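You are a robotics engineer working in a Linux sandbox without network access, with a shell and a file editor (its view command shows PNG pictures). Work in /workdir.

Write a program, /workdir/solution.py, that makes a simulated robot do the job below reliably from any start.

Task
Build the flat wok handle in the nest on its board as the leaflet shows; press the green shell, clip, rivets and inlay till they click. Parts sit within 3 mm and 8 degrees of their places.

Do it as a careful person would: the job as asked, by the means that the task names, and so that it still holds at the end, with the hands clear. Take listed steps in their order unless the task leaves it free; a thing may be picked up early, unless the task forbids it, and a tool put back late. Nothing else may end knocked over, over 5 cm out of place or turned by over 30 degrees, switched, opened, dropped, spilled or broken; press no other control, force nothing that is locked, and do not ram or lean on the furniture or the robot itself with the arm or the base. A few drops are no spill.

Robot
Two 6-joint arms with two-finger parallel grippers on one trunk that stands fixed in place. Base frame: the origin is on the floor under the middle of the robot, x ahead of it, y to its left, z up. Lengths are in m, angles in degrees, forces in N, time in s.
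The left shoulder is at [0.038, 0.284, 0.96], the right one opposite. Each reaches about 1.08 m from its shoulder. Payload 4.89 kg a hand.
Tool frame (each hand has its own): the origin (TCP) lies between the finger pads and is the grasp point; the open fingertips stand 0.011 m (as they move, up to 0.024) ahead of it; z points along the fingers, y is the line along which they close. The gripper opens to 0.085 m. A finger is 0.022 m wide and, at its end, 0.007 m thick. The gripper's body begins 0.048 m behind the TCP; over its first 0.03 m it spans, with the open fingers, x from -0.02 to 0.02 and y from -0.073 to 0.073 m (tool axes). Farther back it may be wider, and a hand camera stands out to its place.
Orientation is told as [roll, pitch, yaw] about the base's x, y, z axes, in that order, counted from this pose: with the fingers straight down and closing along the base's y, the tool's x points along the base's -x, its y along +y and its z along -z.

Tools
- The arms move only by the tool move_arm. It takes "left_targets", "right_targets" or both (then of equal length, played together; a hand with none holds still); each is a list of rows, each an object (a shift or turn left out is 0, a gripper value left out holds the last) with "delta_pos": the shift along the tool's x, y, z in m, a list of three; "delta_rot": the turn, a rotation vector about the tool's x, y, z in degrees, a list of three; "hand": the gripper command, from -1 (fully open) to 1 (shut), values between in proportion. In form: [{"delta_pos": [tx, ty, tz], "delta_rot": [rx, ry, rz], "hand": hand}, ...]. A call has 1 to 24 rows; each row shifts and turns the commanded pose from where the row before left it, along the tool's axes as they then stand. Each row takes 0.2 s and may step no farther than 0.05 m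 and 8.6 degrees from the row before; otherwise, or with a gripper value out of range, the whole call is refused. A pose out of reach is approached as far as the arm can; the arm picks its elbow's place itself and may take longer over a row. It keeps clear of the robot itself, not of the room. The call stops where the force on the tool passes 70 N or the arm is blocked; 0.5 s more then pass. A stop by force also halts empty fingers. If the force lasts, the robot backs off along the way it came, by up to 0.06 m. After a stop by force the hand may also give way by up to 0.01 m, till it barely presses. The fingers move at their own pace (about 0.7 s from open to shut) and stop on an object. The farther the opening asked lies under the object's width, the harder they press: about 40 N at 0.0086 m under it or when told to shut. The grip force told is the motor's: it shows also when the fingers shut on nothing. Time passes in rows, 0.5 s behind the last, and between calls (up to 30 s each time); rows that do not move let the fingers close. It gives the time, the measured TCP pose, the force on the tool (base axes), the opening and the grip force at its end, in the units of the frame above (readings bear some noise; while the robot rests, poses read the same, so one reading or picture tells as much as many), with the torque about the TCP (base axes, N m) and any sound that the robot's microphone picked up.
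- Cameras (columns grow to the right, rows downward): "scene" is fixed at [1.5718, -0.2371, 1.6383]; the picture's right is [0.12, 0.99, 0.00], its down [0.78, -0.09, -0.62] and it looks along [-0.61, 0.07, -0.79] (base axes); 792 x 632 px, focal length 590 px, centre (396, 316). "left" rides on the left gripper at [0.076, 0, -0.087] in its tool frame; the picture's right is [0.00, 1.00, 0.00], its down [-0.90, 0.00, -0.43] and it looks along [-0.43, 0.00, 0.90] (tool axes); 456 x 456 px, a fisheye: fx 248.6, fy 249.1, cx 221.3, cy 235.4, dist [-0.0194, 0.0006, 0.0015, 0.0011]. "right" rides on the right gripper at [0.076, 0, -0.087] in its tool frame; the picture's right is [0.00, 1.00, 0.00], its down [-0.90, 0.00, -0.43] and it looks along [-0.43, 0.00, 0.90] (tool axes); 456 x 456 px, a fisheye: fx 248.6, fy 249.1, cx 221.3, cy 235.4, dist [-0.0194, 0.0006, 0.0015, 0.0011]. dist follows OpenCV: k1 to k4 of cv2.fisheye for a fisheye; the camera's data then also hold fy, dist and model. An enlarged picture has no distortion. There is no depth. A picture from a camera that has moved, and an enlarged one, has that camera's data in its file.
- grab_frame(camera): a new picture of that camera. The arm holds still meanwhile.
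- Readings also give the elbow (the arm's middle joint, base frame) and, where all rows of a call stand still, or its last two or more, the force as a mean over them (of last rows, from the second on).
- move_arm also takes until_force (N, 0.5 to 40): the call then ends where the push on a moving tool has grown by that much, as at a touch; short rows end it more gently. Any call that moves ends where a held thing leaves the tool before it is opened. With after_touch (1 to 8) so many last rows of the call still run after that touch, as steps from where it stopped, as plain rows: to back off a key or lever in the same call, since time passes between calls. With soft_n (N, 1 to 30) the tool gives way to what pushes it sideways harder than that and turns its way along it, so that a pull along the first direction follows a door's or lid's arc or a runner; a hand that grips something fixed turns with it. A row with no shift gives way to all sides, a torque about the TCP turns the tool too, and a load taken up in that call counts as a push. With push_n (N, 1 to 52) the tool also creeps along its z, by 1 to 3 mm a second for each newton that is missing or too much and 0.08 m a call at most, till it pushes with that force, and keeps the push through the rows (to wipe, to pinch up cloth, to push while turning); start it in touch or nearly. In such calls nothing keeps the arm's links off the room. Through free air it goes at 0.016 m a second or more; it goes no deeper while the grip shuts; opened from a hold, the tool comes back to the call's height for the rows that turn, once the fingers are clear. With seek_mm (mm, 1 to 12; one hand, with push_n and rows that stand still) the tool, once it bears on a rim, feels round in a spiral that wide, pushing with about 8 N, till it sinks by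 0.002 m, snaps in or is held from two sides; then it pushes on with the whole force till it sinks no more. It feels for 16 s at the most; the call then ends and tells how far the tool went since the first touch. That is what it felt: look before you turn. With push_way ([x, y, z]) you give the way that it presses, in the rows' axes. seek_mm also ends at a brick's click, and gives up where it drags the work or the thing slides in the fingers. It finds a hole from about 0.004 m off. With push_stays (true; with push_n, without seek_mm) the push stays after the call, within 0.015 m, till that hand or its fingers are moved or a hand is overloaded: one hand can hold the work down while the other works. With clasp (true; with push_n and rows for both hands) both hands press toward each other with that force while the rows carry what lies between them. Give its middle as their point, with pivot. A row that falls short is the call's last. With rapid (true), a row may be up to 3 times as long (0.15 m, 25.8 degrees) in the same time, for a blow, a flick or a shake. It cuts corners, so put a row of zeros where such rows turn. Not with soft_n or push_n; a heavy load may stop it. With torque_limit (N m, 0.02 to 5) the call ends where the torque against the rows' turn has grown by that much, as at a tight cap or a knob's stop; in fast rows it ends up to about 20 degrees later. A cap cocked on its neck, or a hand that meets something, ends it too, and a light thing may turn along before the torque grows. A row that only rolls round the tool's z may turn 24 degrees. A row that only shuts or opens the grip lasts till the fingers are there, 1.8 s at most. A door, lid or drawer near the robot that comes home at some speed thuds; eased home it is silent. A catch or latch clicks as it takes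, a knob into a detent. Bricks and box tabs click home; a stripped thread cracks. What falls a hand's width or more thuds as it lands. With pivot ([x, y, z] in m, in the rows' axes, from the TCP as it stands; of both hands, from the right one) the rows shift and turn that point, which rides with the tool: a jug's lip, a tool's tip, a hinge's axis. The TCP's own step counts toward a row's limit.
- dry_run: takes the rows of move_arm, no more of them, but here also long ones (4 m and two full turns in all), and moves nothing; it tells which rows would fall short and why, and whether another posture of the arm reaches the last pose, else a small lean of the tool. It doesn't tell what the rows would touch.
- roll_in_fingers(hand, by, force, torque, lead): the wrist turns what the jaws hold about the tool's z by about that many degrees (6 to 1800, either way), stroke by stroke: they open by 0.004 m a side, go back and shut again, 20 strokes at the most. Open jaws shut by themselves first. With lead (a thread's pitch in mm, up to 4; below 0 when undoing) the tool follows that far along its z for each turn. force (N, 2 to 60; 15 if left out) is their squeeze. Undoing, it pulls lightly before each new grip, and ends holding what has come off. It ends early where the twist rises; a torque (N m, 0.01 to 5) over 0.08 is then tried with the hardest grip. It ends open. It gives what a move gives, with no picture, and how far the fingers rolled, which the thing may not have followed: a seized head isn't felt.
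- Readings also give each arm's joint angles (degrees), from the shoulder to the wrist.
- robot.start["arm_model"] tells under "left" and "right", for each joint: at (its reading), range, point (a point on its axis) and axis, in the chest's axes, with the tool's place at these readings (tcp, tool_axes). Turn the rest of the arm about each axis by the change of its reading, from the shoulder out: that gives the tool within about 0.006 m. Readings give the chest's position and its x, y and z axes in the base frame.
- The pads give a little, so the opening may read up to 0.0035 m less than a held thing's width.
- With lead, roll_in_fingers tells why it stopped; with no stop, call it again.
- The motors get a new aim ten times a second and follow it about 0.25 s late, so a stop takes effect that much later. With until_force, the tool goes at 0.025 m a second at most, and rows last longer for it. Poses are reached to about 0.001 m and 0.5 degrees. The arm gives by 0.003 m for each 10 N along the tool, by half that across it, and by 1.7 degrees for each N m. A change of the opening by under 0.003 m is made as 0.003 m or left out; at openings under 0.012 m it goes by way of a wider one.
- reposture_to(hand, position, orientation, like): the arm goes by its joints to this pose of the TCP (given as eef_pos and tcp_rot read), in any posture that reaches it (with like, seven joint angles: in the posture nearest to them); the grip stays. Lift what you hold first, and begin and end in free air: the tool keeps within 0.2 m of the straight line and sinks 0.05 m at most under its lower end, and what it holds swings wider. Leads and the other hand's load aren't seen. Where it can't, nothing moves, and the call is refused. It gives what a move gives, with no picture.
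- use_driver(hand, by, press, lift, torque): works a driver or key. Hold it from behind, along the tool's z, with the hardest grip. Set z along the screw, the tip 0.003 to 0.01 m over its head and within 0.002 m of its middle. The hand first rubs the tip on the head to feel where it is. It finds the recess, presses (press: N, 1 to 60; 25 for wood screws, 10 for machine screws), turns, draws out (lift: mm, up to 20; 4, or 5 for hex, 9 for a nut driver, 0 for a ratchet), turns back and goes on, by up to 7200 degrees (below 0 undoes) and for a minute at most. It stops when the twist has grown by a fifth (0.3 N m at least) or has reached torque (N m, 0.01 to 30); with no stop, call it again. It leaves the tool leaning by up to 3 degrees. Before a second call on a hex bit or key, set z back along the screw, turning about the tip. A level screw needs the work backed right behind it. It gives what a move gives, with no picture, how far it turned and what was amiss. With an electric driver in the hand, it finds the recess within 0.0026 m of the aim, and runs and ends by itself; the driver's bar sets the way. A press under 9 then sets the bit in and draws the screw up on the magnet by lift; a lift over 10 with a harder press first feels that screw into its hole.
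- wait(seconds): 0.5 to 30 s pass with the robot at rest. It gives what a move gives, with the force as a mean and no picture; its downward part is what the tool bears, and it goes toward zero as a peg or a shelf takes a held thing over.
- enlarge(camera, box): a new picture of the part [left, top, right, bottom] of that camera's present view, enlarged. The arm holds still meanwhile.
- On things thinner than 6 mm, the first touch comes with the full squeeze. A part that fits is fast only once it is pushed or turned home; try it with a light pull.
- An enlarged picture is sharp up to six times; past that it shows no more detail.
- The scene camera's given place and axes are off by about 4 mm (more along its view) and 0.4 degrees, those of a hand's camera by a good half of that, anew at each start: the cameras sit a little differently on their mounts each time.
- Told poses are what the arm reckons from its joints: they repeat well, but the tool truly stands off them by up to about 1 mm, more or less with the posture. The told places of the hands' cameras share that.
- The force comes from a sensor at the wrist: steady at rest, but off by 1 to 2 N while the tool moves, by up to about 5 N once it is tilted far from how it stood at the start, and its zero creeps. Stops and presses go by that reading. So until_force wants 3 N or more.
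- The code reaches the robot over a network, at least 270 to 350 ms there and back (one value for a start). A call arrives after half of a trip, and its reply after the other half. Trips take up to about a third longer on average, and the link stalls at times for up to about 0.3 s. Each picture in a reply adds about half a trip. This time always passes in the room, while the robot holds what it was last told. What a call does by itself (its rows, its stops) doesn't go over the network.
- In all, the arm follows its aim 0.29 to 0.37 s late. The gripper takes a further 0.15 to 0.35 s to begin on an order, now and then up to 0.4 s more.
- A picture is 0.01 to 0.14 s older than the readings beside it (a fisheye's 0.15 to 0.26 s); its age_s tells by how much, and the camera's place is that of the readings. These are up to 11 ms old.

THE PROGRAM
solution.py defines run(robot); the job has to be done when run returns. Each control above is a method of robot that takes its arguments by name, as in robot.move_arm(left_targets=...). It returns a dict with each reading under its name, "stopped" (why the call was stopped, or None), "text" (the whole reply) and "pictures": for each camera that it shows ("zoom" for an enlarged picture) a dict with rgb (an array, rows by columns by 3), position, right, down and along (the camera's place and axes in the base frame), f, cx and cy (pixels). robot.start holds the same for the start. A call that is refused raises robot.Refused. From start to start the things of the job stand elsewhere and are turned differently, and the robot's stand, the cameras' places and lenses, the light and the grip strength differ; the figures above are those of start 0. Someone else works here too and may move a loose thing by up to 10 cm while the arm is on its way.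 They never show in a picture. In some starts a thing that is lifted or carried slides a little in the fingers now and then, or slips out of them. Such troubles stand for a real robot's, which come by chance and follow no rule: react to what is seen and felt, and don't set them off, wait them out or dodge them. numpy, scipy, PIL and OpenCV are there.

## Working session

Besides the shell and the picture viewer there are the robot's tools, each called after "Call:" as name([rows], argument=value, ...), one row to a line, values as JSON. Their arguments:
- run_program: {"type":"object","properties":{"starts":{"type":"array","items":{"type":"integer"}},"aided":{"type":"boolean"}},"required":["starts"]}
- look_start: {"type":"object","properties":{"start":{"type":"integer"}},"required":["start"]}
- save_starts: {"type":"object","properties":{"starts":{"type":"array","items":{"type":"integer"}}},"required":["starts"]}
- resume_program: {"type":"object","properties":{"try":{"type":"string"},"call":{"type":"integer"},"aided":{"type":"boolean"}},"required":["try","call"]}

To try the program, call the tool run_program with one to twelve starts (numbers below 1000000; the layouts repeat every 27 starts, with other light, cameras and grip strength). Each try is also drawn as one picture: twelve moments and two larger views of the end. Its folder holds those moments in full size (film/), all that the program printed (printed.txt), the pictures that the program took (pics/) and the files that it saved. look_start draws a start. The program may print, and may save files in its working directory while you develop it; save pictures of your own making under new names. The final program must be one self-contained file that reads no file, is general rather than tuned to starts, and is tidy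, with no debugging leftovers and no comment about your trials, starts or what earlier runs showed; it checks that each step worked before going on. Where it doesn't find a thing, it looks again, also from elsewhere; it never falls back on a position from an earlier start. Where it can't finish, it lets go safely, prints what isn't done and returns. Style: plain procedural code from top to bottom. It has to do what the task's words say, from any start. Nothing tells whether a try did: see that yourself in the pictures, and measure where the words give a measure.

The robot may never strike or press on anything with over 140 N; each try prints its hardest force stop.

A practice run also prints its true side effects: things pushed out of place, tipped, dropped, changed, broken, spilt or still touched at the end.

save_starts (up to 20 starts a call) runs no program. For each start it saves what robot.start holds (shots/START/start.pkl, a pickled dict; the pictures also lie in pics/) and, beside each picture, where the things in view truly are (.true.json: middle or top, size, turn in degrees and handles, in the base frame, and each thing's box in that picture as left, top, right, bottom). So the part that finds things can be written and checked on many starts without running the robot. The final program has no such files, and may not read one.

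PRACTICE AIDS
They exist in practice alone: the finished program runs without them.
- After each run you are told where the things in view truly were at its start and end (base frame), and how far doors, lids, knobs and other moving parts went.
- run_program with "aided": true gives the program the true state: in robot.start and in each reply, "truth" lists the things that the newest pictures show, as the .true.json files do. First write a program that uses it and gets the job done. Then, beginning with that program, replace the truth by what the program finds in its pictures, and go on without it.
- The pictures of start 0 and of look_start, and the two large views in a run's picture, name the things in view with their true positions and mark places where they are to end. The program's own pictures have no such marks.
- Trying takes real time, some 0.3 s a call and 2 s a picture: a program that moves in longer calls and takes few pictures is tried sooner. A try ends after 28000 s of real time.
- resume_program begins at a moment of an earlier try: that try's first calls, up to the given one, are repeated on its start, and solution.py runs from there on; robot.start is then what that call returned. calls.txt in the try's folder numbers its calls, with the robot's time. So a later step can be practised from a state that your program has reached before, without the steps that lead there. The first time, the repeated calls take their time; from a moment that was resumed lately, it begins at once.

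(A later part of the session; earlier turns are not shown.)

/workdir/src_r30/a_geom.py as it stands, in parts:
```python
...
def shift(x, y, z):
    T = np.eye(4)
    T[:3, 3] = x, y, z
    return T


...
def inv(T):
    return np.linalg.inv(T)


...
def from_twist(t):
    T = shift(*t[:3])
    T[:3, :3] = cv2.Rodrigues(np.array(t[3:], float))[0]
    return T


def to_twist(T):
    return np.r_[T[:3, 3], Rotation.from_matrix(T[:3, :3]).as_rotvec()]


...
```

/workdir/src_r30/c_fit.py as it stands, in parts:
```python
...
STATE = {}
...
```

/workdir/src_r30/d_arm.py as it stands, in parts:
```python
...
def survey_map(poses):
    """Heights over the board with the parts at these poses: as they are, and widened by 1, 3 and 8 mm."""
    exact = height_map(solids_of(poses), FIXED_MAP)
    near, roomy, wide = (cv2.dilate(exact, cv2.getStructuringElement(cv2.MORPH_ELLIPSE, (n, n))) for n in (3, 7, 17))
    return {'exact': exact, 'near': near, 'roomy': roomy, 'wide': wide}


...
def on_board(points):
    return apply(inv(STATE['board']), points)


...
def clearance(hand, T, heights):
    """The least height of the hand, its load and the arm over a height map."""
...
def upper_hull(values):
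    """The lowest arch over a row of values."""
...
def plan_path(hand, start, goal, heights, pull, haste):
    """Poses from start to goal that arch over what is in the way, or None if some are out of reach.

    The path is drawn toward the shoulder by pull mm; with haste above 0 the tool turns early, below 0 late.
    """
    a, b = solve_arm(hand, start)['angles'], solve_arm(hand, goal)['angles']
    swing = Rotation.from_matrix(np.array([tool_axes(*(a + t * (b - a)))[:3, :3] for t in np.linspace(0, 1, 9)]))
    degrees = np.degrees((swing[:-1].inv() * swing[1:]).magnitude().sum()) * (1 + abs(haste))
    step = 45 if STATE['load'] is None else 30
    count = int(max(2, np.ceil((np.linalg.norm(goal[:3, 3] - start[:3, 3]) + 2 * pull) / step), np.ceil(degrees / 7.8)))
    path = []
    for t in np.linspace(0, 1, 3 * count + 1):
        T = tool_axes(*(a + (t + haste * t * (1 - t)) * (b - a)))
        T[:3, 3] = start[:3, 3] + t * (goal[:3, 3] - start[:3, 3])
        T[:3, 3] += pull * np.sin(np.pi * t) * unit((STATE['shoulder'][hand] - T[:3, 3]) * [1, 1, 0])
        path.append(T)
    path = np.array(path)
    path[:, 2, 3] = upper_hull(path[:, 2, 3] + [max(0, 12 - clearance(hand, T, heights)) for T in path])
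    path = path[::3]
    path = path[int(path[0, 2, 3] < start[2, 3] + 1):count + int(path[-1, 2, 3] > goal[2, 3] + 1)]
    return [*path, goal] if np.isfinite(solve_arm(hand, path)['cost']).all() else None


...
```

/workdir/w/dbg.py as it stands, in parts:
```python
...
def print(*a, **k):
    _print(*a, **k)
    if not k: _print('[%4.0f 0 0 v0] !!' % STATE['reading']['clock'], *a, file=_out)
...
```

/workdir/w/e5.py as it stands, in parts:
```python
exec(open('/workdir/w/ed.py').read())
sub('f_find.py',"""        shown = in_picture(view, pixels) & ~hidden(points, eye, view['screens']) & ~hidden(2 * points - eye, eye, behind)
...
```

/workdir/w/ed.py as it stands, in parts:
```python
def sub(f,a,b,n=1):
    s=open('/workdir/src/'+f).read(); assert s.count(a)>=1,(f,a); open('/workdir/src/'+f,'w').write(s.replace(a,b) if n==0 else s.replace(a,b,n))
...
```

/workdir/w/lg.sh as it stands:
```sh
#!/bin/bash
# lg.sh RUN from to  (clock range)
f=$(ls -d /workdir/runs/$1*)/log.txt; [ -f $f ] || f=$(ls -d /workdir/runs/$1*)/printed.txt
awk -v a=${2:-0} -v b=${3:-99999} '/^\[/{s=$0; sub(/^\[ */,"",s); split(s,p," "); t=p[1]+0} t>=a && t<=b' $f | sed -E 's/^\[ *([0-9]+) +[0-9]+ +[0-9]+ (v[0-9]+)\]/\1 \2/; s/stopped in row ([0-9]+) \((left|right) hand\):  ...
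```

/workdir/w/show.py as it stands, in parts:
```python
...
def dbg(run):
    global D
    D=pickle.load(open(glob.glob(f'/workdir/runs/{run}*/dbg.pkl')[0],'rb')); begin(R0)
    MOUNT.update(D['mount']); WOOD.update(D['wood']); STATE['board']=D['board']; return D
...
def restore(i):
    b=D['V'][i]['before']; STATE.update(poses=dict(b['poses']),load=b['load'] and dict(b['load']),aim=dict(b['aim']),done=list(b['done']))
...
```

Call:
run_program(starts=[319,320,321,322,323,324,325,326,327])

```text
start 319: the program ran to its end; ended at 1091 s after 533 calls; force stops 0; side effects: fh stud0 on the floor; picture: runs/030_start319/film.png
truly, at the start (base frame, m): bracket tang middle [0.813, 0.09, 0.772], turned -27.0 degrees; white heat block middle [0.716, 0.165, 0.765], turned -48.0 degrees; balance block middle [0.623, 0.172, 0.766], turned 37.0 degrees; brass hole liner middle [0.718, -0.081, 0.769], turned -131.0 degrees; green upper shell middle [0.923, -0.098, 0.767], turned 134.0 degrees; steel neck clip middle [0.659, -0.042, 0.76], turned -153.0 degrees; black push rivet middle [0.583, 0.026, 0.755], turned -114.0 degrees; black push rivet middle [0.707, 0.038, 0.765], turned 98.0 degrees; red grip inlay middle [0.608, 0.085, 0.771], turned -45.0 degrees; screw middle [0.771, 0.403, 0.818], turned 61.0 degrees; wok handle middle [0.708, 0.482, 0.759], turned -39.0 degrees; black lower shell middle [0.838, -0.11, 0.766], turned -45.0 degrees; handle parts board middle [0.781, 0.011, 0.759], turned -45.0 degrees; speckled wok middle [0.911, 0.343, 0.794], turned -29.0 degrees; screwdriver middle [0.894, 0.367, 0.773], turned 51.0 degrees
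truly, at the end (base frame, m): bracket tang middle [0.878, -0.154, 0.776], turned -44.0 degrees; white heat block middle [0.887, -0.163, 0.772], turned -44.0 degrees; balance block middle [0.741, -0.013, 0.766], turned 145.0 degrees; brass hole liner middle [0.803, -0.172, 0.769], turned -130.0 degrees; green upper shell middle [1.009, -0.175, 0.767], turned 139.0 degrees; steel neck clip middle [0.648, -0.052, 0.761], turned -146.0 degrees; black push rivet middle [0.577, -0.008, 0.006], turned 147.0 degrees; black push rivet middle [0.786, -0.053, 0.765], turned 139.0 degrees; red grip inlay middle [0.695, -0.002, 0.771], turned -44.0 degrees; wok handle middle [0.708, 0.482, 0.759], turned -39.0 degrees
truly, parts that move: tie rod end cap slides from 0 (shut) to 80 (open) mm: -0 at the start, -0 to -0 on the way, -0 at the end
The bracket tang: it slipped out of the fingers.
The white heat block: it slipped out of the fingers.
The balance block: it slipped out of the fingers.
The balance block: the handle is not where it was.
The balance block: the handle is not where it was.
The balance block: the handle is not where it was.
The balance block: the handle is not where it was.
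The balance block: the handle is not where it was.
The balance block: the handle is not where it was.
The balance block: the handle is not where it was.
The balance block: the handle is not where it was.
The balance block: the handle is not where it was.
The balance block: the handle is not where it was.
The balance block: the handle is not where it was.
The balance block: the handle is not where it was.
The balance block: the handle is not where it was.
The balance block: the handle is not where it was.
The balance block: the handle is not where it was.
Stopped: the balance block could not be fitted. Not done: balance block, brass hole liner, green upper shell, steel neck clip, first rivet, second rivet, red grip inlay.
done 2

start 320: the program ran to its end; ended at 964 s after 492 calls; force stops 0; side effects: none; picture: runs/030_start320/film.png
truly, at the start (base frame, m): bracket tang middle [0.821, -0.007, 0.772], turned -45.0 degrees; white heat block middle [0.68, 0.044, 0.765], turned 57.0 degrees; balance block middle [0.72, 0.016, 0.766], turned 51.0 degrees; brass hole liner middle [0.878, -0.035, 0.769], turned 108.0 degrees; green upper shell middle [0.948, -0.141, 0.767], turned -45.0 degrees; steel neck clip middle [0.767, -0.124, 0.764], turned 165.0 degrees; black push rivet middle [0.698, 0.123, 0.765], turned -19.0 degrees; black push rivet middle [0.58, 0.088, 0.755], turned 87.0 degrees; red grip inlay middle [0.643, -0.021, 0.771], turned -45.0 degrees; wok handle middle [0.744, 0.376, 0.759], turned -39.0 degrees; handle parts board middle [0.817, -0.095, 0.759], turned -45.0 degrees; black lower shell middle [0.873, -0.216, 0.766], turned -45.0 degrees
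truly, at the end (base frame, m): bracket tang middle [0.827, -0.172, 0.776], turned -44.0 degrees; white heat block middle [0.837, -0.18, 0.772], turned -44.0 degrees; balance block middle [0.878, -0.221, 0.77], turned -45.0 degrees; brass hole liner middle [0.92, -0.262, 0.773], turned 51.0 degrees; green upper shell middle [0.873, -0.216, 0.776], turned -45.0 degrees; steel neck clip middle [0.818, -0.162, 0.774], turned -44.0 degrees; black push rivet middle [0.846, -0.189, 0.782], turned 117.0 degrees; black push rivet middle [0.827, -0.171, 0.782], turned 160.0 degrees; red grip inlay middle [0.882, -0.225, 0.786], turned -45.0 degrees
truly, parts that move: tie rod end cap slides from 0 (shut) to 80 (open) mm: -0 at the start, -0 to -0 on the way, -0 at the end
The white heat block: it slipped out of the fingers.
The balance block: it slipped out of the fingers.
The brass hole liner: it slipped out of the fingers.
The green upper shell: it slipped out of the fingers.
The steel neck clip: it slipped out of the fingers.
The first rivet: it slipped out of the fingers.
The second rivet: it slipped out of the fingers.
done 9

start 321: the program ran to its end; ended at 1191 s after 585 calls; force stops 0; side effects: none; picture: runs/030_start321/film.png
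truly, at the start (base frame, m): bracket tang middle [0.714, 0.099, 0.772], turned -45.0 degrees; white heat block middle [0.707, 0.001, 0.765], turned 15.0 degrees; balance block middle [0.612, 0.093, 0.766], turned -155.0 degrees; brass hole liner middle [0.841, -0.111, 0.769], turned 131.0 degrees; green upper shell middle [0.892, -0.088, 0.767], turned -53.0 degrees; steel neck clip middle [0.538, 0.007, 0.755], turned 3.0 degrees; black push rivet middle [0.659, 0.134, 0.765], turned -14.0 degrees; black push rivet middle [0.773, -0.051, 0.765], turned 93.0 degrees; red grip inlay middle [0.537, 0.085, 0.771], turned -45.0 degrees; wok handle middle [0.638, 0.482, 0.759], turned -39.0 degrees; speckled wok middle [0.841, 0.343, 0.794], turned -29.0 degrees; handle parts board middle [0.711, 0.011, 0.759], turned -45.0 degrees; screwdriver middle [0.823, 0.367, 0.773], turned 51.0 degrees; black lower shell middle [0.767, -0.11, 0.766], turned -45.0 degrees
truly, at the end (base frame, m): bracket tang middle [0.722, -0.065, 0.776], turned -44.0 degrees; white heat block middle [0.731, -0.074, 0.772], turned 136.0 degrees; balance block middle [0.772, -0.114, 0.77], turned 136.0 degrees; brass hole liner middle [0.814, -0.155, 0.773], turned -105.0 degrees; green upper shell middle [0.767, -0.11, 0.776], turned -44.0 degrees; steel neck clip middle [0.712, -0.056, 0.774], turned -44.0 degrees; black push rivet middle [0.721, -0.065, 0.782], turned -27.0 degrees; black push rivet middle [0.74, -0.083, 0.782], turned 130.0 degrees; red grip inlay middle [0.776, -0.119, 0.786], turned 136.0 degrees; wok handle middle [0.638, 0.482, 0.759], turned -39.0 degrees; ring-handled wok middle [0.6, 0.693, 0.825], turned -23.0 degrees; speckled riveted wok middle [0.616, 0.683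, 0.806], turned -21.0 degrees
truly, parts that move: tie rod end cap slides from 0 (shut) to 80 (open) mm: -0 at the start, -0 to -0 on the way, -0 at the end
The bracket tang: it slipped out of the fingers.
The white heat block: it slipped out of the fingers.
The balance block: it slipped out of the fingers.
The brass hole liner: it slipped out of the fingers.
The green upper shell: it slipped out of the fingers.
The steel neck clip: it slipped out of the fingers.
The first rivet: it slipped out of the fingers.
The first rivet: it slipped out of the fingers.
The second rivet: it slipped out of the fingers.
The red grip inlay: it slipped out of the fingers.
done 9

start 322: the program ran to its end; ended at 1079 s after 542 calls; force stops 0; side effects: none; picture: runs/030_start322/film.png
truly, at the start (base frame, m): bracket tang middle [0.714, 0.099, 0.772], turned -45.0 degrees; white heat block middle [0.651, -0.079, 0.765], turned -144.0 degrees; balance block middle [0.609, 0.11, 0.766], turned 169.0 degrees; brass hole liner middle [0.479, 0.06, 0.757], turned 138.0 degrees; green upper shell middle [0.81, -0.039, 0.767], turned 149.0 degrees; steel neck clip middle [0.582, 0.009, 0.764], turned -136.0 degrees; black push rivet middle [0.527, 0.145, 0.765], turned 127.0 degrees; red grip inlay middle [0.537, 0.085, 0.771], turned -45.0 degrees; black lower shell middle [0.767, -0.11, 0.766], turned -45.0 degrees; handle parts board middle [0.711, 0.011, 0.759], turned -45.0 degrees; wok handle middle [0.638, 0.482, 0.759], turned -39.0 degrees
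truly, at the end (base frame, m): bracket tang middle [0.722, -0.065, 0.776], turned -44.0 degrees; white heat block middle [0.731, -0.074, 0.772], turned 136.0 degrees; balance block middle [0.772, -0.116, 0.77], turned 135.0 degrees; brass hole liner middle [0.813, -0.157, 0.773], turned -76.0 degrees; green upper shell middle [0.767, -0.11, 0.776], turned -45.0 degrees; steel neck clip middle [0.712, -0.056, 0.774], turned 135.0 degrees; black push rivet middle [0.722, -0.065, 0.782], turned -122.0 degrees; black push rivet middle [0.74, -0.083, 0.782], turned -180.0 degrees; red grip inlay middle [0.776, -0.119, 0.786], turned 136.0 degrees; wok handle middle [0.638, 0.482, 0.759], turned -39.0 degrees; ring-handled wok middle [0.6, 0.693, 0.825], turned -23.0 degrees; speckled riveted wok middle [0.616, 0.683, 0.806], turned -21.0 degrees
truly, parts that move: tie rod end cap slides from 0 (shut) to 80 (open) mm: -0 at the start, -0 to -0 on the way, -0 at the end
The bracket tang: it slipped out of the fingers.
The white heat block: it slipped out of the fingers.
The balance block: it slipped out of the fingers.
The brass hole liner: it slipped out of the fingers.
The green upper shell: it slipped out of the fingers.
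The steel neck clip: it slipped out of the fingers.
The first rivet: it slipped out of the fingers.
The first rivet: it slipped out of the fingers.
The red grip inlay: it slipped out of the fingers.
done 9

start 323: the program ran to its end; ended at 1314 s after 593 calls; force stops 0; side effects: none; picture: runs/030_start323/film.png
truly, at the start (base frame, m): bracket tang middle [0.743, -0.043, 0.772], turned -109.0 degrees; white heat block middle [0.855, -0.036, 0.765], turned 20.0 degrees; balance block middle [0.556, 0.018, 0.762], turned 112.0 degrees; brass hole liner middle [1.005, -0.106, 0.76], turned 22.0 degrees; green upper shell middle [0.948, -0.141, 0.767], turned -45.0 degrees; steel neck clip middle [0.917, -0.188, 0.764], turned 71.0 degrees; black push rivet middle [0.646, 0.022, 0.765], turned 128.0 degrees; black push rivet middle [0.774, -0.179, 0.765], turned -84.0 degrees; red grip inlay middle [0.643, -0.021, 0.771], turned -45.0 degrees; wok handle middle [0.744, 0.377, 0.759], turned -39.0 degrees; black lower shell middle [0.873, -0.215, 0.766], turned -45.0 degrees; handle parts board middle [0.817, -0.095, 0.759], turned -45.0 degrees; ring-handled wok middle [0.706, 0.588, 0.825], turned -23.0 degrees; speckled riveted wok middle [0.722, 0.577, 0.806], turned -21.0 degrees; speckled wok middle [0.947, 0.237, 0.794], turned -29.0 degrees
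truly, at the end (base frame, m): bracket tang middle [0.838, -0.165, 0.776], turned -45.0 degrees; white heat block middle [0.847, -0.173, 0.772], turned -45.0 degrees; balance block middle [0.888, -0.215, 0.77], turned -46.0 degrees; brass hole liner middle [0.93, -0.256, 0.773], turned -49.0 degrees; green upper shell middle [0.883, -0.21, 0.779], turned 135.0 degrees; steel neck clip middle [0.926, -0.183, 0.764], turned 72.0 degrees; black push rivet middle [0.647, 0.022, 0.765], turned -149.0 degrees; black push rivet middle [0.777, -0.175, 0.765], turned -166.0 degrees; red grip inlay middle [0.65, -0.018, 0.771], turned -44.0 degrees; ring-handled wok middle [0.706, 0.588, 0.825], turned -23.0 degrees
truly, parts that move: tie rod end cap slides from 0 (shut) to 80 (open) mm: -0 at the start, -0 to -0 on the way, -0 at the end
The bracket tang: it slipped out of the fingers.
The white heat block: it slipped out of the fingers.
The balance block: it slipped out of the fingers.
The green upper shell: it slipped out of the fingers.
The green upper shell: it does not go into its place.
Stopped: the green upper shell could not be fitted. Not done: green upper shell, steel neck clip, first rivet, second rivet, red grip inlay.
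done 4

start 324: the program ran to its end; ended at 1495 s after 735 calls; force stops 0; side effects: none; picture: runs/030_start324/film.png
truly, at the start (base frame, m): bracket tang middle [0.715, 0.059, 0.772], turned 22.0 degrees; white heat block middle [0.647, 0.123, 0.765], turned -137.0 degrees; balance block middle [0.59, 0.088, 0.766], turned -129.0 degrees; brass hole liner middle [0.849, -0.116, 0.769], turned 98.0 degrees; green upper shell middle [0.912, -0.106, 0.767], turned -45.0 degrees; steel neck clip middle [0.64, -0.075, 0.762], turned -102.0 degrees; black push rivet middle [0.733, -0.132, 0.765], turned 77.0 degrees; black push rivet middle [0.908, -0.158, 0.765], turned 0.0 degrees; red grip inlay middle [0.608, 0.014, 0.771], turned -45.0 degrees; wok handle middle [0.708, 0.412, 0.759], turned -39.0 degrees; speckled wok middle [0.911, 0.273, 0.794], turned -29.0 degrees; screwdriver middle [0.894, 0.297, 0.773], turned 51.0 degrees; handle parts board middle [0.781, -0.06, 0.759], turned -45.0 degrees
truly, at the end (base frame, m): bracket tang middle [0.794, -0.135, 0.776], turned -45.0 degrees; white heat block middle [0.803, -0.143, 0.772], turned 135.0 degrees; balance block middle [0.844, -0.186, 0.77], turned 133.0 degrees; brass hole liner middle [0.885, -0.228, 0.773], turned 14.0 degrees; green upper shell middle [0.839, -0.18, 0.776], turned -45.0 degrees; steel neck clip middle [0.785, -0.125, 0.774], turned 135.0 degrees; black push rivet middle [0.783, -0.112, 0.774], turned -179.0 degrees; black push rivet middle [0.794, -0.135, 0.782], turned -74.0 degrees; red grip inlay middle [0.608, 0.014, 0.771], turned -45.0 degrees; ring-handled wok middle [0.671, 0.623, 0.825], turned -23.0 degrees; wok handle middle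 [0.708, 0.412, 0.759], turned -39.0 degrees; speckled riveted wok middle [0.686, 0.613, 0.806], turned -21.0 degrees
truly, parts that move: tie rod end cap slides from 0 (shut) to 80 (open) mm: -0 at the start, -0 to -0 on the way, -0 at the end
The white heat block: it slipped out of the fingers.
The balance block: it slipped out of the fingers.
The brass hole liner: it slipped out of the fingers.
The green upper shell: it slipped out of the fingers.
The steel neck clip: it slipped out of the fingers.
The first rivet: it slipped out of the fingers.
The second rivet: it slipped out of the fingers.
The second rivet: it was not found.
The second rivet: it was not found.
The second rivet: it was not found.
Stopped: the second rivet could not be fitted. Not done: second rivet, red grip inlay.
done 7

start 325: the program ran to its end; ended at 1848 s after 561 calls; force stops 0; side effects: fh upper on the floor; picture: runs/030_start325/film.png
truly, at the start (base frame, m): bracket tang middle [0.706, 0.171, 0.772], turned -20.0 degrees; white heat block middle [0.6, 0.202, 0.762], turned 1.0 degrees; balance block middle [0.805, 0.1, 0.766], turned -39.0 degrees; brass hole liner middle [0.943, 0.0, 0.769], turned 104.0 degrees; green upper shell middle [0.931, -0.088, 0.767], turned 130.0 degrees; steel neck clip middle [0.754, 0.071, 0.764], turned 107.0 degrees; black push rivet middle [0.704, 0.042, 0.765], turned -23.0 degrees; black push rivet middle [0.548, 0.09, 0.765], turned 82.0 degrees; red grip inlay middle [0.608, 0.085, 0.771], turned -45.0 degrees; wok handle middle [0.708, 0.482, 0.759], turned -39.0 degrees; speckled wok middle [0.911, 0.343, 0.794], turned -29.0 degrees; screwdriver middle [0.894, 0.367, 0.773], turned 51.0 degrees;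 black lower shell middle [0.838, -0.11, 0.766], turned -45.0 degrees; handle parts board middle [0.781, 0.011, 0.759], turned -45.0 degrees; ring-handled wok middle [0.671, 0.693, 0.825], turned -23.0 degrees; speckled riveted wok middle [0.687, 0.683, 0.806], turned -21.0 degrees
truly, at the end (base frame, m): bracket tang middle [0.793, -0.064, 0.776], turned -45.0 degrees; white heat block middle [0.802, -0.073, 0.772], turned -45.0 degrees; balance block middle [0.844, -0.114, 0.77], turned -45.0 degrees; brass hole liner middle [0.885, -0.156, 0.773], turned 94.0 degrees; green upper shell middle [0.706, -0.134, 0.008], turned -119.0 degrees; steel neck clip middle [0.754, 0.071, 0.764], turned 123.0 degrees; black push rivet middle [0.705, 0.046, 0.765], turned 58.0 degrees; black push rivet middle [0.552, 0.09, 0.765], turned 1.0 degrees; red grip inlay middle [0.608, 0.085, 0.771], turned -45.0 degrees; wok handle middle [0.708, 0.482, 0.759], turned -39.0 degrees
truly, parts that move: tie rod end cap slides from 0 (shut) to 80 (open) mm: -0 at the start, -0 to -0 on the way, -0 at the end
The white heat block: it is no longer where it was seen.
The white heat block: it slipped out of the fingers.
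The balance block: it slipped out of the fingers.
The brass hole liner: it slipped out of the fingers.
The green upper shell: it slipped out of the fingers.
The green upper shell: it was not found.
The green upper shell: it was not found.
The green upper shell: it was not found.
Stopped: the green upper shell could not be fitted. Not done: green upper shell, steel neck clip, first rivet, second rivet, red grip inlay.
done 4

start 326: the program ran to its end; ended at 1235 s after 602 calls; force stops 0; side effects: none; picture: runs/030_start326/film.png
truly, at the start (base frame, m): bracket tang middle [0.817, -0.021, 0.772], turned 84.0 degrees; white heat block middle [0.61, 0.125, 0.765], turned 176.0 degrees; balance block middle [0.612, -0.059, 0.762], turned -37.0 degrees; brass hole liner middle [0.634, 0.029, 0.769], turned 91.0 degrees; green upper shell middle [0.926, -0.118, 0.767], turned -48.0 degrees; steel neck clip middle [0.687, 0.113, 0.764], turned -126.0 degrees; black push rivet middle [0.884, -0.141, 0.765], turned 170.0 degrees; black push rivet middle [0.603, 0.203, 0.755], turned 176.0 degrees; red grip inlay middle [0.573, 0.05, 0.771], turned -45.0 degrees; handle parts board middle [0.746, -0.024, 0.759], turned -45.0 degrees; black lower shell middle [0.803, -0.145, 0.766], turned -45.0 degrees
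truly, at the end (base frame, m): bracket tang middle [0.759, -0.101, 0.776], turned -45.0 degrees; white heat block middle [0.768, -0.11, 0.772], turned 135.0 degrees; balance block middle [0.809, -0.151, 0.77], turned -45.0 degrees; brass hole liner middle [0.85, -0.193, 0.773], turned -40.0 degrees; green upper shell middle [0.804, -0.146, 0.776], turned -45.0 degrees; steel neck clip middle [0.749, -0.091, 0.774], turned -45.0 degrees; black push rivet middle [0.777, -0.119, 0.782], turned 18.0 degrees; black push rivet middle [0.758, -0.1, 0.782], turned 22.0 degrees; red grip inlay middle [0.813, -0.155, 0.786], turned -45.0 degrees; wok handle middle [0.673, 0.447, 0.759], turned -39.0 degrees; ring-handled wok middle [0.635, 0.658, 0.825], turned -23.0 degrees; speckled riveted wok middle [0.651, 0.648, 0.806], turned -21.0 degrees
truly, parts that move: tie rod end cap slides from 0 (shut) to 80 (open) mm: -0 at the start, -0 to -0 on the way, -0 at the end
The bracket tang: it slipped out of the fingers.
The white heat block: it slipped out of the fingers.
The balance block: it slipped out of the fingers.
The brass hole liner: it slipped out of the fingers.
The green upper shell: it slipped out of the fingers.
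The steel neck clip: it slipped out of the fingers.
The first rivet: it slipped out of the fingers.
The second rivet: it slipped out of the fingers.
The red grip inlay: it slipped out of the fingers.
The red grip inlay: the fingers did not get hold of it.
done 9

start 327: the program ran to its end; ended at 1201 s after 635 calls; force stops 0; side effects: fh stud0 on the floor; picture: runs/030_start327/film.png
truly, at the start (base frame, m): bracket tang middle [0.785, 0.099, 0.772], turned -45.0 degrees; white heat block middle [0.699, 0.159, 0.765], turned 96.0 degrees; balance block middle [0.646, -0.016, 0.765], turned 176.0 degrees; brass hole liner middle [0.66, 0.085, 0.769], turned 9.0 degrees; green upper shell middle [0.912, -0.035, 0.767], turned -45.0 degrees; steel neck clip middle [0.639, 0.14, 0.764], turned -144.0 degrees; black push rivet middle [0.718, -0.101, 0.755], turned 143.0 degrees; black push rivet middle [0.834, 0.069, 0.765], turned 123.0 degrees; red grip inlay middle [0.608, 0.085, 0.771], turned -45.0 degrees; wok handle middle [0.708, 0.482, 0.759], turned -39.0 degrees; speckled wok middle [0.911, 0.343, 0.794], turned -29.0 degrees; screwdriver middle [0.894, 0.367, 0.773], turned 51.0 degrees; ring-handled wok middle [0.671, 0.693, 0.825], turned -23.0 degrees; speckled riveted wok middle [0.687, 0.683, 0.806], turned -21.0 degrees; wooden-handled wok middle [0.973, 0.7, 0.874], turned -44.0 degrees; patterned rag middle [0.992, 0.183, 0.752], its own corners [[0.954, 0.126, 0.755], [0.933, 0.155, 0.753], [1.028, 0.237, 0.753], [1.049, 0.207, 0.755]], 41% lying open
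truly, at the end (base frame, m): bracket tang middle [0.794, -0.063, 0.776], turned -46.0 degrees; white heat block middle [0.803, -0.073, 0.772], turned -46.0 degrees; balance block middle [0.844, -0.114, 0.77], turned 135.0 degrees; brass hole liner middle [0.886, -0.157, 0.773], turned -9.0 degrees; green upper shell middle [0.839, -0.109, 0.776], turned -45.0 degrees; steel neck clip middle [0.785, -0.054, 0.774], turned -46.0 degrees; black push rivet middle [0.809, -0.104, 0.008], turned -97.0 degrees; black push rivet middle [0.831, 0.067, 0.765], turned -155.0 degrees; red grip inlay middle [0.609, 0.085, 0.771], turned -45.0 degrees; wok handle middle [0.708, 0.482, 0.759], turned -39.0 degrees
truly, parts that move: tie rod end cap slides from 0 (shut) to 80 (open) mm: -0 at the start, -0 to -0 on the way, -0 at the end
The white heat block: it slipped out of the fingers.
The brass hole liner: it slipped out of the fingers.
The steel neck clip: it slipped out of the fingers.
The first rivet: it slipped out of the fingers.
The first rivet: it was not found.
The first rivet: it was not found.
The first rivet: it was not found.
Stopped: the first rivet could not be fitted. Not done: first rivet, second rivet, red grip inlay.
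done 6
```

```bash
cd /workdir; W=200 w/lg.sh 030_start319 | head -110 | tail -75
```

```text
214 v45    handle 0.56 (0.0 -0.5) 0.10
217 v46   load (7.9 7.9 7.9) moved (0.6 0 0) (0.0 -0.3 -0.1) 
217 v46    handle 0.58 (-0.3 0.2) -0.22
222 v46   creep left 0 F (-0.8 -1.2 4.7) gap 23.2
230 v50   whole   handle 0.48 (0.6 0.4) 02
230 v50    handle 0.47 (-0.2 -0.1) 04
230 v50 confirm white True 0.73 misfit (0.2 0.4 0.4)(0.2 0.1 0.4)
230 v50 DONE white
238 v52 confirm balance True 0.54 (-225.6 2.1 7.0) tilt 0
238 v52 plan balance 2 0 right cost 2.1 w 27+7.0/7.0 lean 0>0 grip (0 0 22.3)
249 v53   creep left 0 F (-0.1 -0.6 0.7) gap 41.6
252 v53   picked gap 26.8 seen 0.63 off (-0.5 0.5 -0.5)
252 v53 DROP balance 8 13
255 v0 !! The balance block: it slipped out of the fingers.
271 v57 confirm balance True 0.55 (-11.3 -50.3 7.0) tilt 0
271 v57 plan balance 2 0 right cost 2.1 w 27+7.0/7.0 lean 0>0 grip (0 0 22.3)
281 v58   creep left 0 F (0.4 -0.6 0.7) gap 40.8
283 v58   picked gap 26.8 seen 0.67 off (0.3 -0.6 -0.6)
286 v59   load (7.2 7.5 7.3) moved (-0.4 0 -0.1) (0 -1.2 0.1) 
286 v59    handle 02 (0.0 0) 00
286 v0 !! The balance block: the handle is not where it was.
289 v59     > {} None ['heard: thud'] F (-0.1 -0.9 0.2)
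290 v59     > touch[] F (0.6 0.2 1.3)
290 v59   creep left 12.2 F (0.6 0.2 1.3) gap 26.8
298 v61   whole   handle 0.16 (0.0 0) 00
309 v73 survey {'lower': '(125.7 -44.6 0)', 'tang': '(62.4 -45.1 4.1)', 'white': '(75.1 -44.4 13.2)', 'balance': '(-8.9 -49.5 16.6)', 'inlay': '(-51.0 -75.0 12.1)', 'green': '(300.2 34.4 6.6)', 'liner
354 v77 confirm balance True 0.58 (-9.3 -44.4 8.8) tilt 7
354 v77 plan balance 2 0 right cost 2.3 w 27+7.0/7.0 lean 7>0 grip (1.5 0 22.3)
363 v78   creep left 0 F (-0.4 0.1 0.3) gap 40.8
366 v78   picked gap 27.2 seen 0.64 off (0.1 -1.4 -0.6)
368 v79   load (6.1 6.6 6.6) moved (0.0 0 -0.1) (-0.1 -0.9 0.3) 
368 v79    handle 04 (0.0 0) 00
368 v0 !! The balance block: the handle is not where it was.
375 v79     > touch[] F (-0.4 0 1.8)
375 v79   creep left 1.6 F (-0.4 0 1.8) gap 27.2
382 v81 confirm balance True 0.60 (-8.9 -44.3 7.5) tilt 6
382 v81 plan balance 2 0 right cost 2.3 w 27+7.0/7.0 lean 6>0 grip (1.5 0 22.3)
390 v82   creep left 0 F (-0.7 0 1.2) gap 40.8
393 v82   picked gap 27.2 seen 0.65 off (-0.2 -1.5 -0.4)
395 v83   load (5.8 6.5 6.6) moved (0.0 0 -0.1) (-0.1 -0.2 0.2) 
395 v83    handle 04 (0.0 0) 00
395 v0 !! The balance block: the handle is not where it was.
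402 v83     > touch[] F (-0.5 0.7 1.5)
402 v83   creep left 1.5 F (-0.5 0.7 1.5) gap 27.2
409 v85   whole   handle 0.15 (0.0 0) 00
420 v97 survey {'lower': '(125.7 -44.6 0)', 'tang': '(62.4 -45.1 4.1)', 'white': '(75.1 -44.4 13.2)', 'balance': '(-7.8 -44.8 6.7)', 'inlay': '(-51.5 -75.1 12.2)', 'green': '(301.0 34.9 6.7)', 'liner'
465 v101 confirm balance True 0.63 (-9.0 -44.4 7.7) tilt 5
465 v101 plan balance 2 0 right cost 2.2 w 27+7.0/7.0 lean 5>0 grip (1.5 0 22.3)
474 v102   creep left 0 F (-0.6 0.2 1.0) gap 41.2
478 v102   picked gap 27.2 seen 0.53 off (0.3 -1.8 -0.6)
480 v103   load (6.2 6.5 6.6) moved (0.9 0 0) (-0.1 0.5 0.2) 
480 v103    handle 05 (0.0 0) 00
480 v0 !! The balance block: the handle is not where it was.
487 v103     > touch[] F (-0.8 -0.1 1.3)
487 v103   creep left 2.2 F (-0.8 -0.1 1.3) gap 27.2
494 v105 confirm balance True 0.62 (-9.2 -44.8 7.5) tilt 6
494 v105 plan balance 2 0 right cost 2.3 w 27+7.0/7.0 lean 6>0 grip (1.5 0 22.3)
503 v106   creep left 0 F (-1.1 0 0.8) gap 40.8
506 v106   picked gap 27.2 seen 0.55 off (-0.7 -1.8 -0.5)
508 v107   load (6.5 7.1 7.1) moved (0.2 0 -0.1) (-0.1 -0.1 0.2) 
508 v107    handle 05 (0.0 0) 00
508 v0 !! The balance block: the handle is not where it was.
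516 v107     > touch[] F (-0.4 -0.1 0.9)
516 v107   creep left 1.9 F (-0.4 -0.1 0.9) gap 27.2
523 v109   whole   handle 0.16 (0.0 0) 00
533 v121 survey {'lower': '(125.7 -44.6 0)', 'tang': '(62.4 -45.1 4.1)', 'white': '(75.1 -44.4 13.2)', 'balance': '(-8.9 -46.0 7.0)', 'inlay': '(-52.1 -75.8 12.1)', 'green': '(300.9 34.7 6.6)', 'liner
578 v125 confirm balance True 0.52 (-10.0 -44.9 7.0) tilt 0
578 v125 plan balance 2 0 right cost 2.4 w 27+7.0/7.0 lean 0>0 grip (3.0 0 22.3)
588 v126   creep left 0 F (-0.5 0.7 0.5) gap 40.8
591 v126   picked gap 26.8 seen 0.73 off (-0.1 -1.1 -0.6)
593 v127   load (7.1 7.2 7.2) moved (0.3 0 -0.1) (0.0 -0.6 0) 
593 v127    handle 04 (0.0 0) 00
593 v0 !! The balance block: the handle is not where it was.
601 v127     > touch[] F (-0.7 0.1 0.4)
601 v127   creep left 1.9 F (-0.7 0.1 0.4) gap 26.8
```

View /workdir/runs/030_start319/film.png

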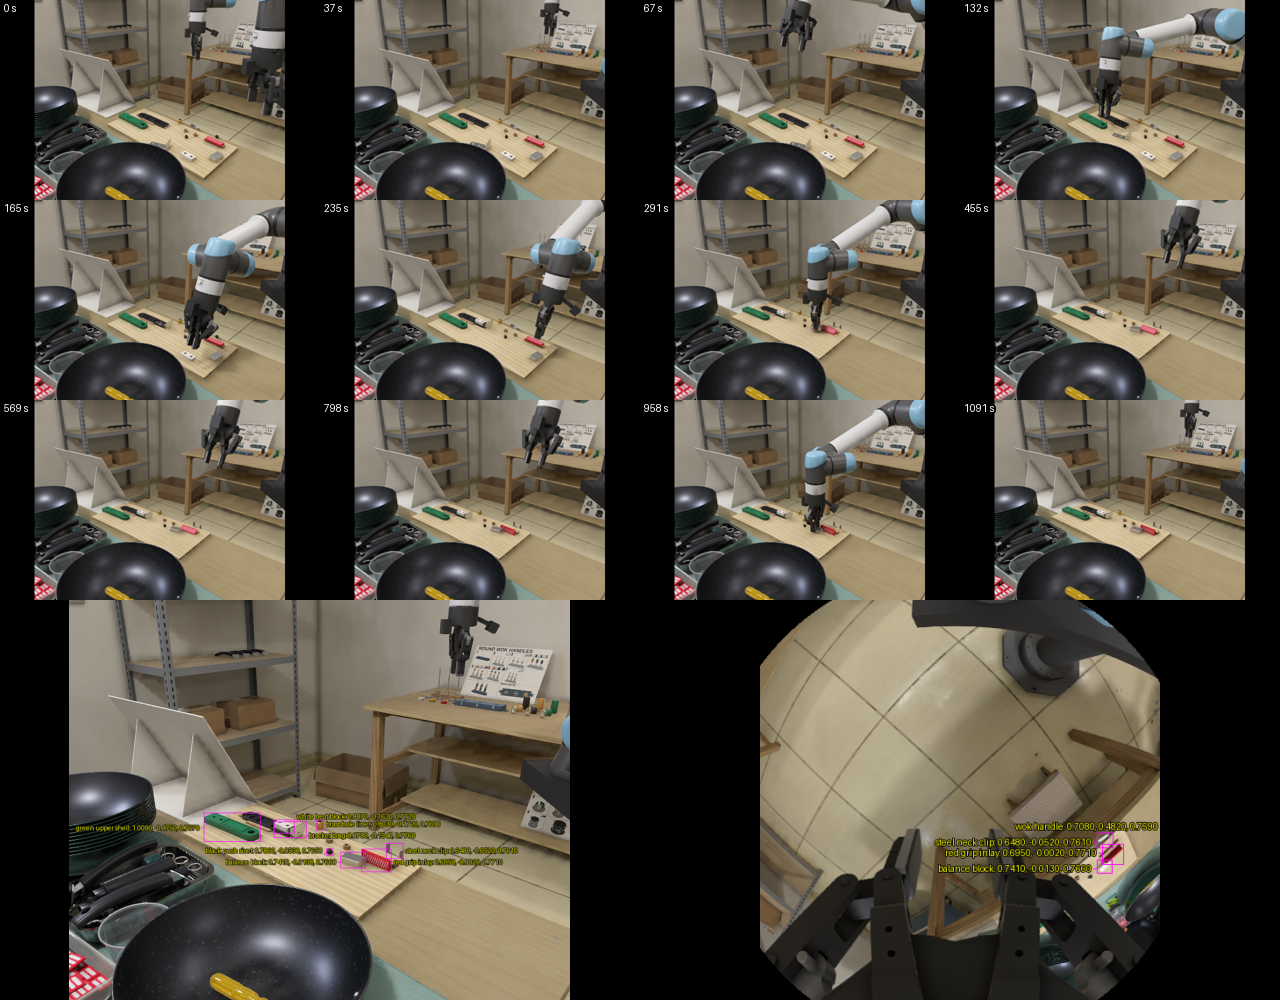

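```bash
cd /workdir && cat > w/t38.py <<'E'
exec(open('/workdir/w/show.py').read().split("if __name__")[0])
D=dbg('030_start319'); restore(58); L=STATE['load']; STATE['opening']['right']=18
start=shift(0,0,14)@L['taken at']; goal=STATE['aim']['right']
maps=survey_map(STATE['poses']); path=plan_path('right',start,goal,maps['wide'],0,0)
P=[start]+path
for A,B in zip(P,P[1:]):
    cs=[clearance('right',A@from_twist(t*to_twist(inv(A)@B)),maps['exact']) for t in np.linspace(0,1,8)]
    print(on_board(B[:3,3]),np.round(cs))
E
python w/t38.py; python w/show.py 030_start319 56-60 310
```

```text
[-10.62 -50.47  49.44] [14. 15. 16. 17. 18. 19. 20. 21.]
[ 17.74 -49.42  71.83] [21. 24. 27.  1.  4.  7.  9. 13.]
[ 46.09 -48.38  71.64] [13. 13. 13. 13. 13. 13. 12. 13.]
[ 74.45 -47.34  69.5 ] [13. 12. 23. 23. 23. 22. 22. 22.]
[102.8  -46.29  66.37] [22. 21. 21. 21. 20. 20. 19. 19.]
[131.16 -45.25  63.25] [19. 18. 18. 17. 17. 28. 28. 27.]
```

View /workdir/w/a.png

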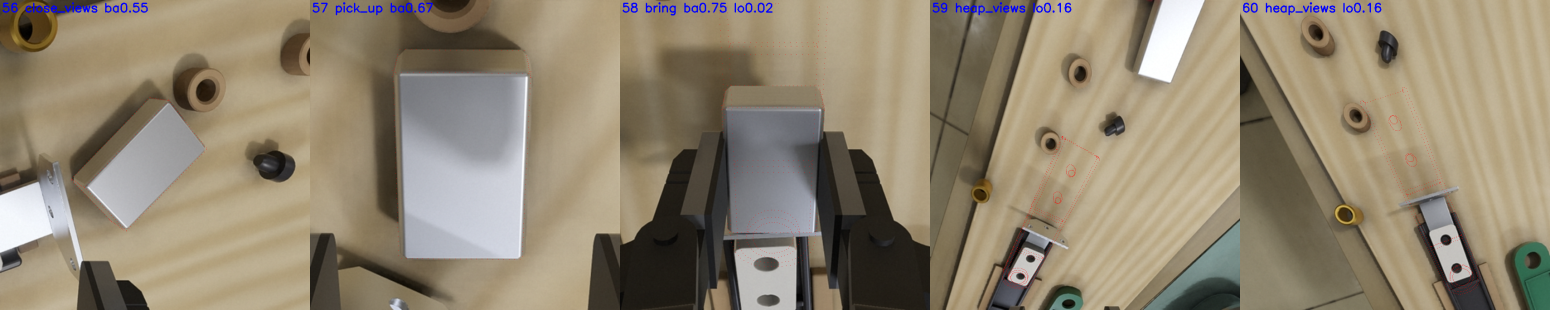

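```bash
cd /workdir && cat > w/e6.py <<'E'
exec(open('/workdir/w/ed.py').read())
sub('d_arm.py',"""    path[:, 2, 3] = upper_hull(path[:, 2, 3] + [max(0, 12 - clearance(hand, T, heights)) for T in path])
    path = path[::3]
""","""    lifts, path = [max(0, 12 - clearance(hand, T, heights)) for T in path], path[::3]
    path[:, 2, 3] = upper_hull(path[:, 2, 3] + [max(lifts[max(3 * i - 2, 0):3 * i + 3]) for i in range(count + 1)])
""")
sub('d_arm.py',"    path = np.array(path)\n    lifts, path = [max(0, 12 - clearance(hand, T, heights)) for T in path], path[::3]","    lifts, path = [max(0, 12 - clearance(hand, T, heights)) for T in path], np.array(path[::3])")
E
python w/e6.py; python w/t38.py; W=190 w/lg.sh 030_start323 | grep -A70 'DROP green' | grep -vE '  handle 0| whole' | head -60; W=190 w/lg.sh 030_start324 | grep -A22 'DROP rivet 2' | grep -vE '  handle 0| whole'
```

```text
[-10.62 -50.47  70.32] [14. 18. 22. 26. 30. 34. 38. 42.]
[ 17.74 -49.42  74.44] [42. 42. 43. 14. 14. 15. 14. 16.]
[ 46.09 -48.38  74.39] [16. 16. 16. 16. 16. 16. 15. 16.]
[ 74.45 -47.34  74.33] [16. 15. 27. 27. 26. 26. 26. 26.]
[102.8  -46.29  68.79] [26. 26. 25. 24. 24. 23. 22. 21.]
[131.16 -45.25  63.25] [21. 20. 19. 19. 18. 29. 28. 27.]
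406 v91 DROP green 3 6
408 v0 !! The green upper shell: it slipped out of the fingers.
430 v95 confirm green True 0.38 misfit (13.6 -6.8 176.3)(-4.6 11.7 -6.7)
430 v95 plan green 1 0 right cost 11.5 w 36+7.0/7.0 lean 8>0 grip (-47.0 0 32.6)
442 v96   creep left 0 F (0.3 -0.1 -0.1) gap 50.4
445 v96   picked gap 38.8 seen 0.29 off (0.7 0.4 -0.4)
456 v98   load (2.7 3.7 3.6) moved (-1.0 -0.7 -1.3) (-0.5 0.4 -0.4) SLID
461 v98     > touch[] F (0.8 -0.2 0.3)
461 v98   creep left 6.2 F (0.8 -0.2 0.3) gap 38.8
479 v98     > {'push_n': 9, 'seek_mm': 3} None ['the right tool went since the first touch: [0.0, 0011, 0007]'] F (-1.1 -0.7 8.0)
479 v98   seek moved (0.6 -0.6 -1.1) 
481 v99   load (3.2 3.3 3.3) moved (0.1 -0.2 -0.1) (-0.1 -0.1 0.2) 
483 v100   load (3.4 3.6 3.5) moved (-0.5 -0.3 -0.1) (-0.2 0.5 0.2) 
489 v100     > touch[] F (-0.6 -0.2 1.1)
489 v100   creep left 6.3 F (-0.6 -0.2 1.1) gap 38.8
506 v100     > {'push_n': 9, 'seek_mm': 3} None ['the right tool went since the first touch: [0.0011, 0007, 0049]'] F (-7.9 -1.7 8.2)
506 v100   seek moved (1.4 0.2 -4.9) 
514 v102 confirm green True 0.34 misfit (5.9 6.4 2.5)(1.2 5.8 6.4)
514 v102 plan green 1 0 right cost 1.0 w 36+7.0/7.0 lean 2>0 grip (0 0 25.6)
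524 v103   creep left 0 F (-0.7 -0.1 -0.3) gap 50.4
528 v103   picked gap 36.0 seen 0.39 off (0 -0.1 -0.3)
531 v104 BOARD (823.8 -90.7 759.0)
535 v105   load (3.0 3.6 3.6) moved (0.4 0 0.2) (0 0.5 0.1) 
539 v105     > touch[] F (-0.2 0.7 0.8)
539 v105   creep left 7.0 F (-0.2 0.7 0.8) gap 36.0
556 v105     > {'push_n': 9, 'seek_mm': 3} None ['the right tool went since the first touch: [0021, 0015, 0001]'] F (2.2 -0.9 5.8)
556 v105   seek moved (-0.6 -2.8 0) 
560 v106   load (2.9 3.1 3.4) moved (0.6 0 0.2) (0 2.6 0) 
562 v107   load (3.0 3.2 3.5) moved (0.5 0 0.2) (0 2.6 0) 
566 v107     > touch[] F (0.2 0.1 0.3)
566 v107   creep left 10.0 F (0.2 0.1 0.3) gap 36.0
583 v107     > {'push_n': 9, 'seek_mm': 3} None ['the right tool went since the first touch: [0.0009, 001, 0029]'] F (0.5 -2.7 7.6)
583 v107   seek moved (1.7 0 -3.0) 
586 v108   load (2.8 2.7 3.3) moved (-0.3 0 0.1) (0 2.5 0.1) 
588 v109   load (2.9 2.7 3.4) moved (-0.2 0 0.1) (0.0 2.6 0.1) 
593 v109     > touch[] F (-0.3 -0.1 1.0)
593 v109   creep left 7.2 F (-0.3 -0.1 1.0) gap 36.0
610 v109     > {'push_n': 9, 'seek_mm': 3} None ['the right tool went since the first touch: [0011, 0027, 0001]'] F (2.6 -1.0 8.5)
610 v109   seek moved (1.2 -2.5 -0.2) 
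613 v110   load (2.6 2.6 3.4) moved (-0.5 0 0) (0 2.6 0) 
615 v111   load (2.9 2.5 3.0) moved (-0.3 0 0.1) (0 3.3 0) 
618 v112   load (2.8 2.5 3.0) moved (-0.5 0 0.1) (0 3.0 0) 
622 v112     > touch[] F (0.3 0 1.4)
622 v112   creep left 7.4 F (0.3 0 1.4) gap 36.0
639 v112     > {'push_n': 9, 'seek_mm': 3} None ['the right tool went since the first touch: [0031, 0012, 0001]'] F (1.2 -3.8 7.2)
639 v112   seek moved (-2.9 -1.2 -0.2) 
642 v113   load (3.0 2.4 3.0) moved (-0.1 0 0.1) (0 4.2 0) 
644 v114   load (2.9 2.5 3.0) moved (-0.2 0 0.1) (0 4.2 0) 
648 v114     > touch[] F (0.2 -0.2 0.6)
648 v114   creep left 7.0 F (0.2 -0.2 0.6) gap 36.0
665 v114     > {'push_n': 9, 'seek_mm': 3} None ['the right tool went since the first touch: [0009, 0023, 0001]'] F (2.9 -0.7 7.1)
665 v114   seek moved (0.7 -2.0 -0.3) 
666 v0 !! The green upper shell: it does not go into its place.
670 v114     > touch[] F (-0.2 0.1 0.5)
670 v114   creep left 8.9 F (-0.2 0.1 0.5) gap 36.0
688 v128 survey {'lower': '(124.8 -46.0 0)', 'tang': '(61.3 -46.1 3.9)', 'white': '(74.0 -46.8 12.7)', 'balance': '(132.0 -45.6 8.8)', 'liner': '(191.3 -45.9 13.4)', 'green': '(125.9 -46.9 2
770 v146 confirm green True 0.35 misfit (0.3 4.5 2.1)(-0.4 0.4 4.5)
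770 v146 confirm green True 0.35 misfit (0.3 4.5 2.1)(-0.4 0.4 4.5)
780 v146   creep left 0 F (-0.2 0.1 -0.2) gap 50.4
785 v146 squared
790 v134 DROP rivet 2 5 10
793 v0 !! The second rivet: it slipped out of the fingers.
831 v152 HEAP rivet 2 [('(35.6 -39.8 11.5)', '99', '0.24'), ('(41.9 -46.4 31.2)', '53', '0.23'), ('(35.2 -39.9 11.6)', '101', '0.22')]
831 v152 confirm rivet 2 False 0.24 misfit (0.2 0 0)(0.2 0 0)
845 v154 HEAP rivet 2 [('(39.6 -41.5 27.1)', '44', '0.25'), ('(40.6 -45.4 34.2)', '146', '0.21'), ('(40.6 -45.3 34.1)', '147', '0.20')]
858 v158 HEAP rivet 2
858 v158 confirm rivet 2 False 0.53 misfit (48.6 4.4 44.0)(-48.2 2.8 4.2)
872 v162 HEAP rivet 2
872 v162 confirm rivet 2 False 0.56 misfit (47.6 11.5 146.3)(-47.5 -0.4 10.2)
886 v164 HEAP rivet 2 [('(37.8 -36.3 12.1)', '14', '0.19'), ('(35.6 -39.4 14.2)', '87', '0.17'), ('(38.8 -37.9 22.2)', '111', '0.14')]
920 v180 HEAP rivet 2 [('(33.7 -39.7 22.3)', '144', '0.16'), ('(32.5 -43.6 26.2)', '75', '0.13')]
920 v180 confirm rivet 2 False 0.52 misfit (47.9 -16.3 94.0)(-46.8 10.6 -17.1)
976 v198 HEAP rivet 2 [('(246.6 210.8 76.1)', '70', '0.15'), ('(246.7 210.8 76.0)', '69', '0.15'), ('(246.4 211.0 76.1)', '69', '0.14')]
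976 v198 confirm rivet 2 False 0.18 (250.3 237.4 -3.6) tilt 67
988 v200 HEAP rivet 2 [('(223.2 232.4 78.6)', '119', '0.26'), ('(223.4 236.1 75.7)', '67', '0.24'), ('(224.4 233.5 76.4)', '52', '0.19')]
```

```bash
cd /workdir && python w/show.py 030_start323 93-98,100-103,144-145 390 && cp w/a.png w/b.png && python w/show.py 030_start324 152-157,178-179 390
```

```text
(no output)
```

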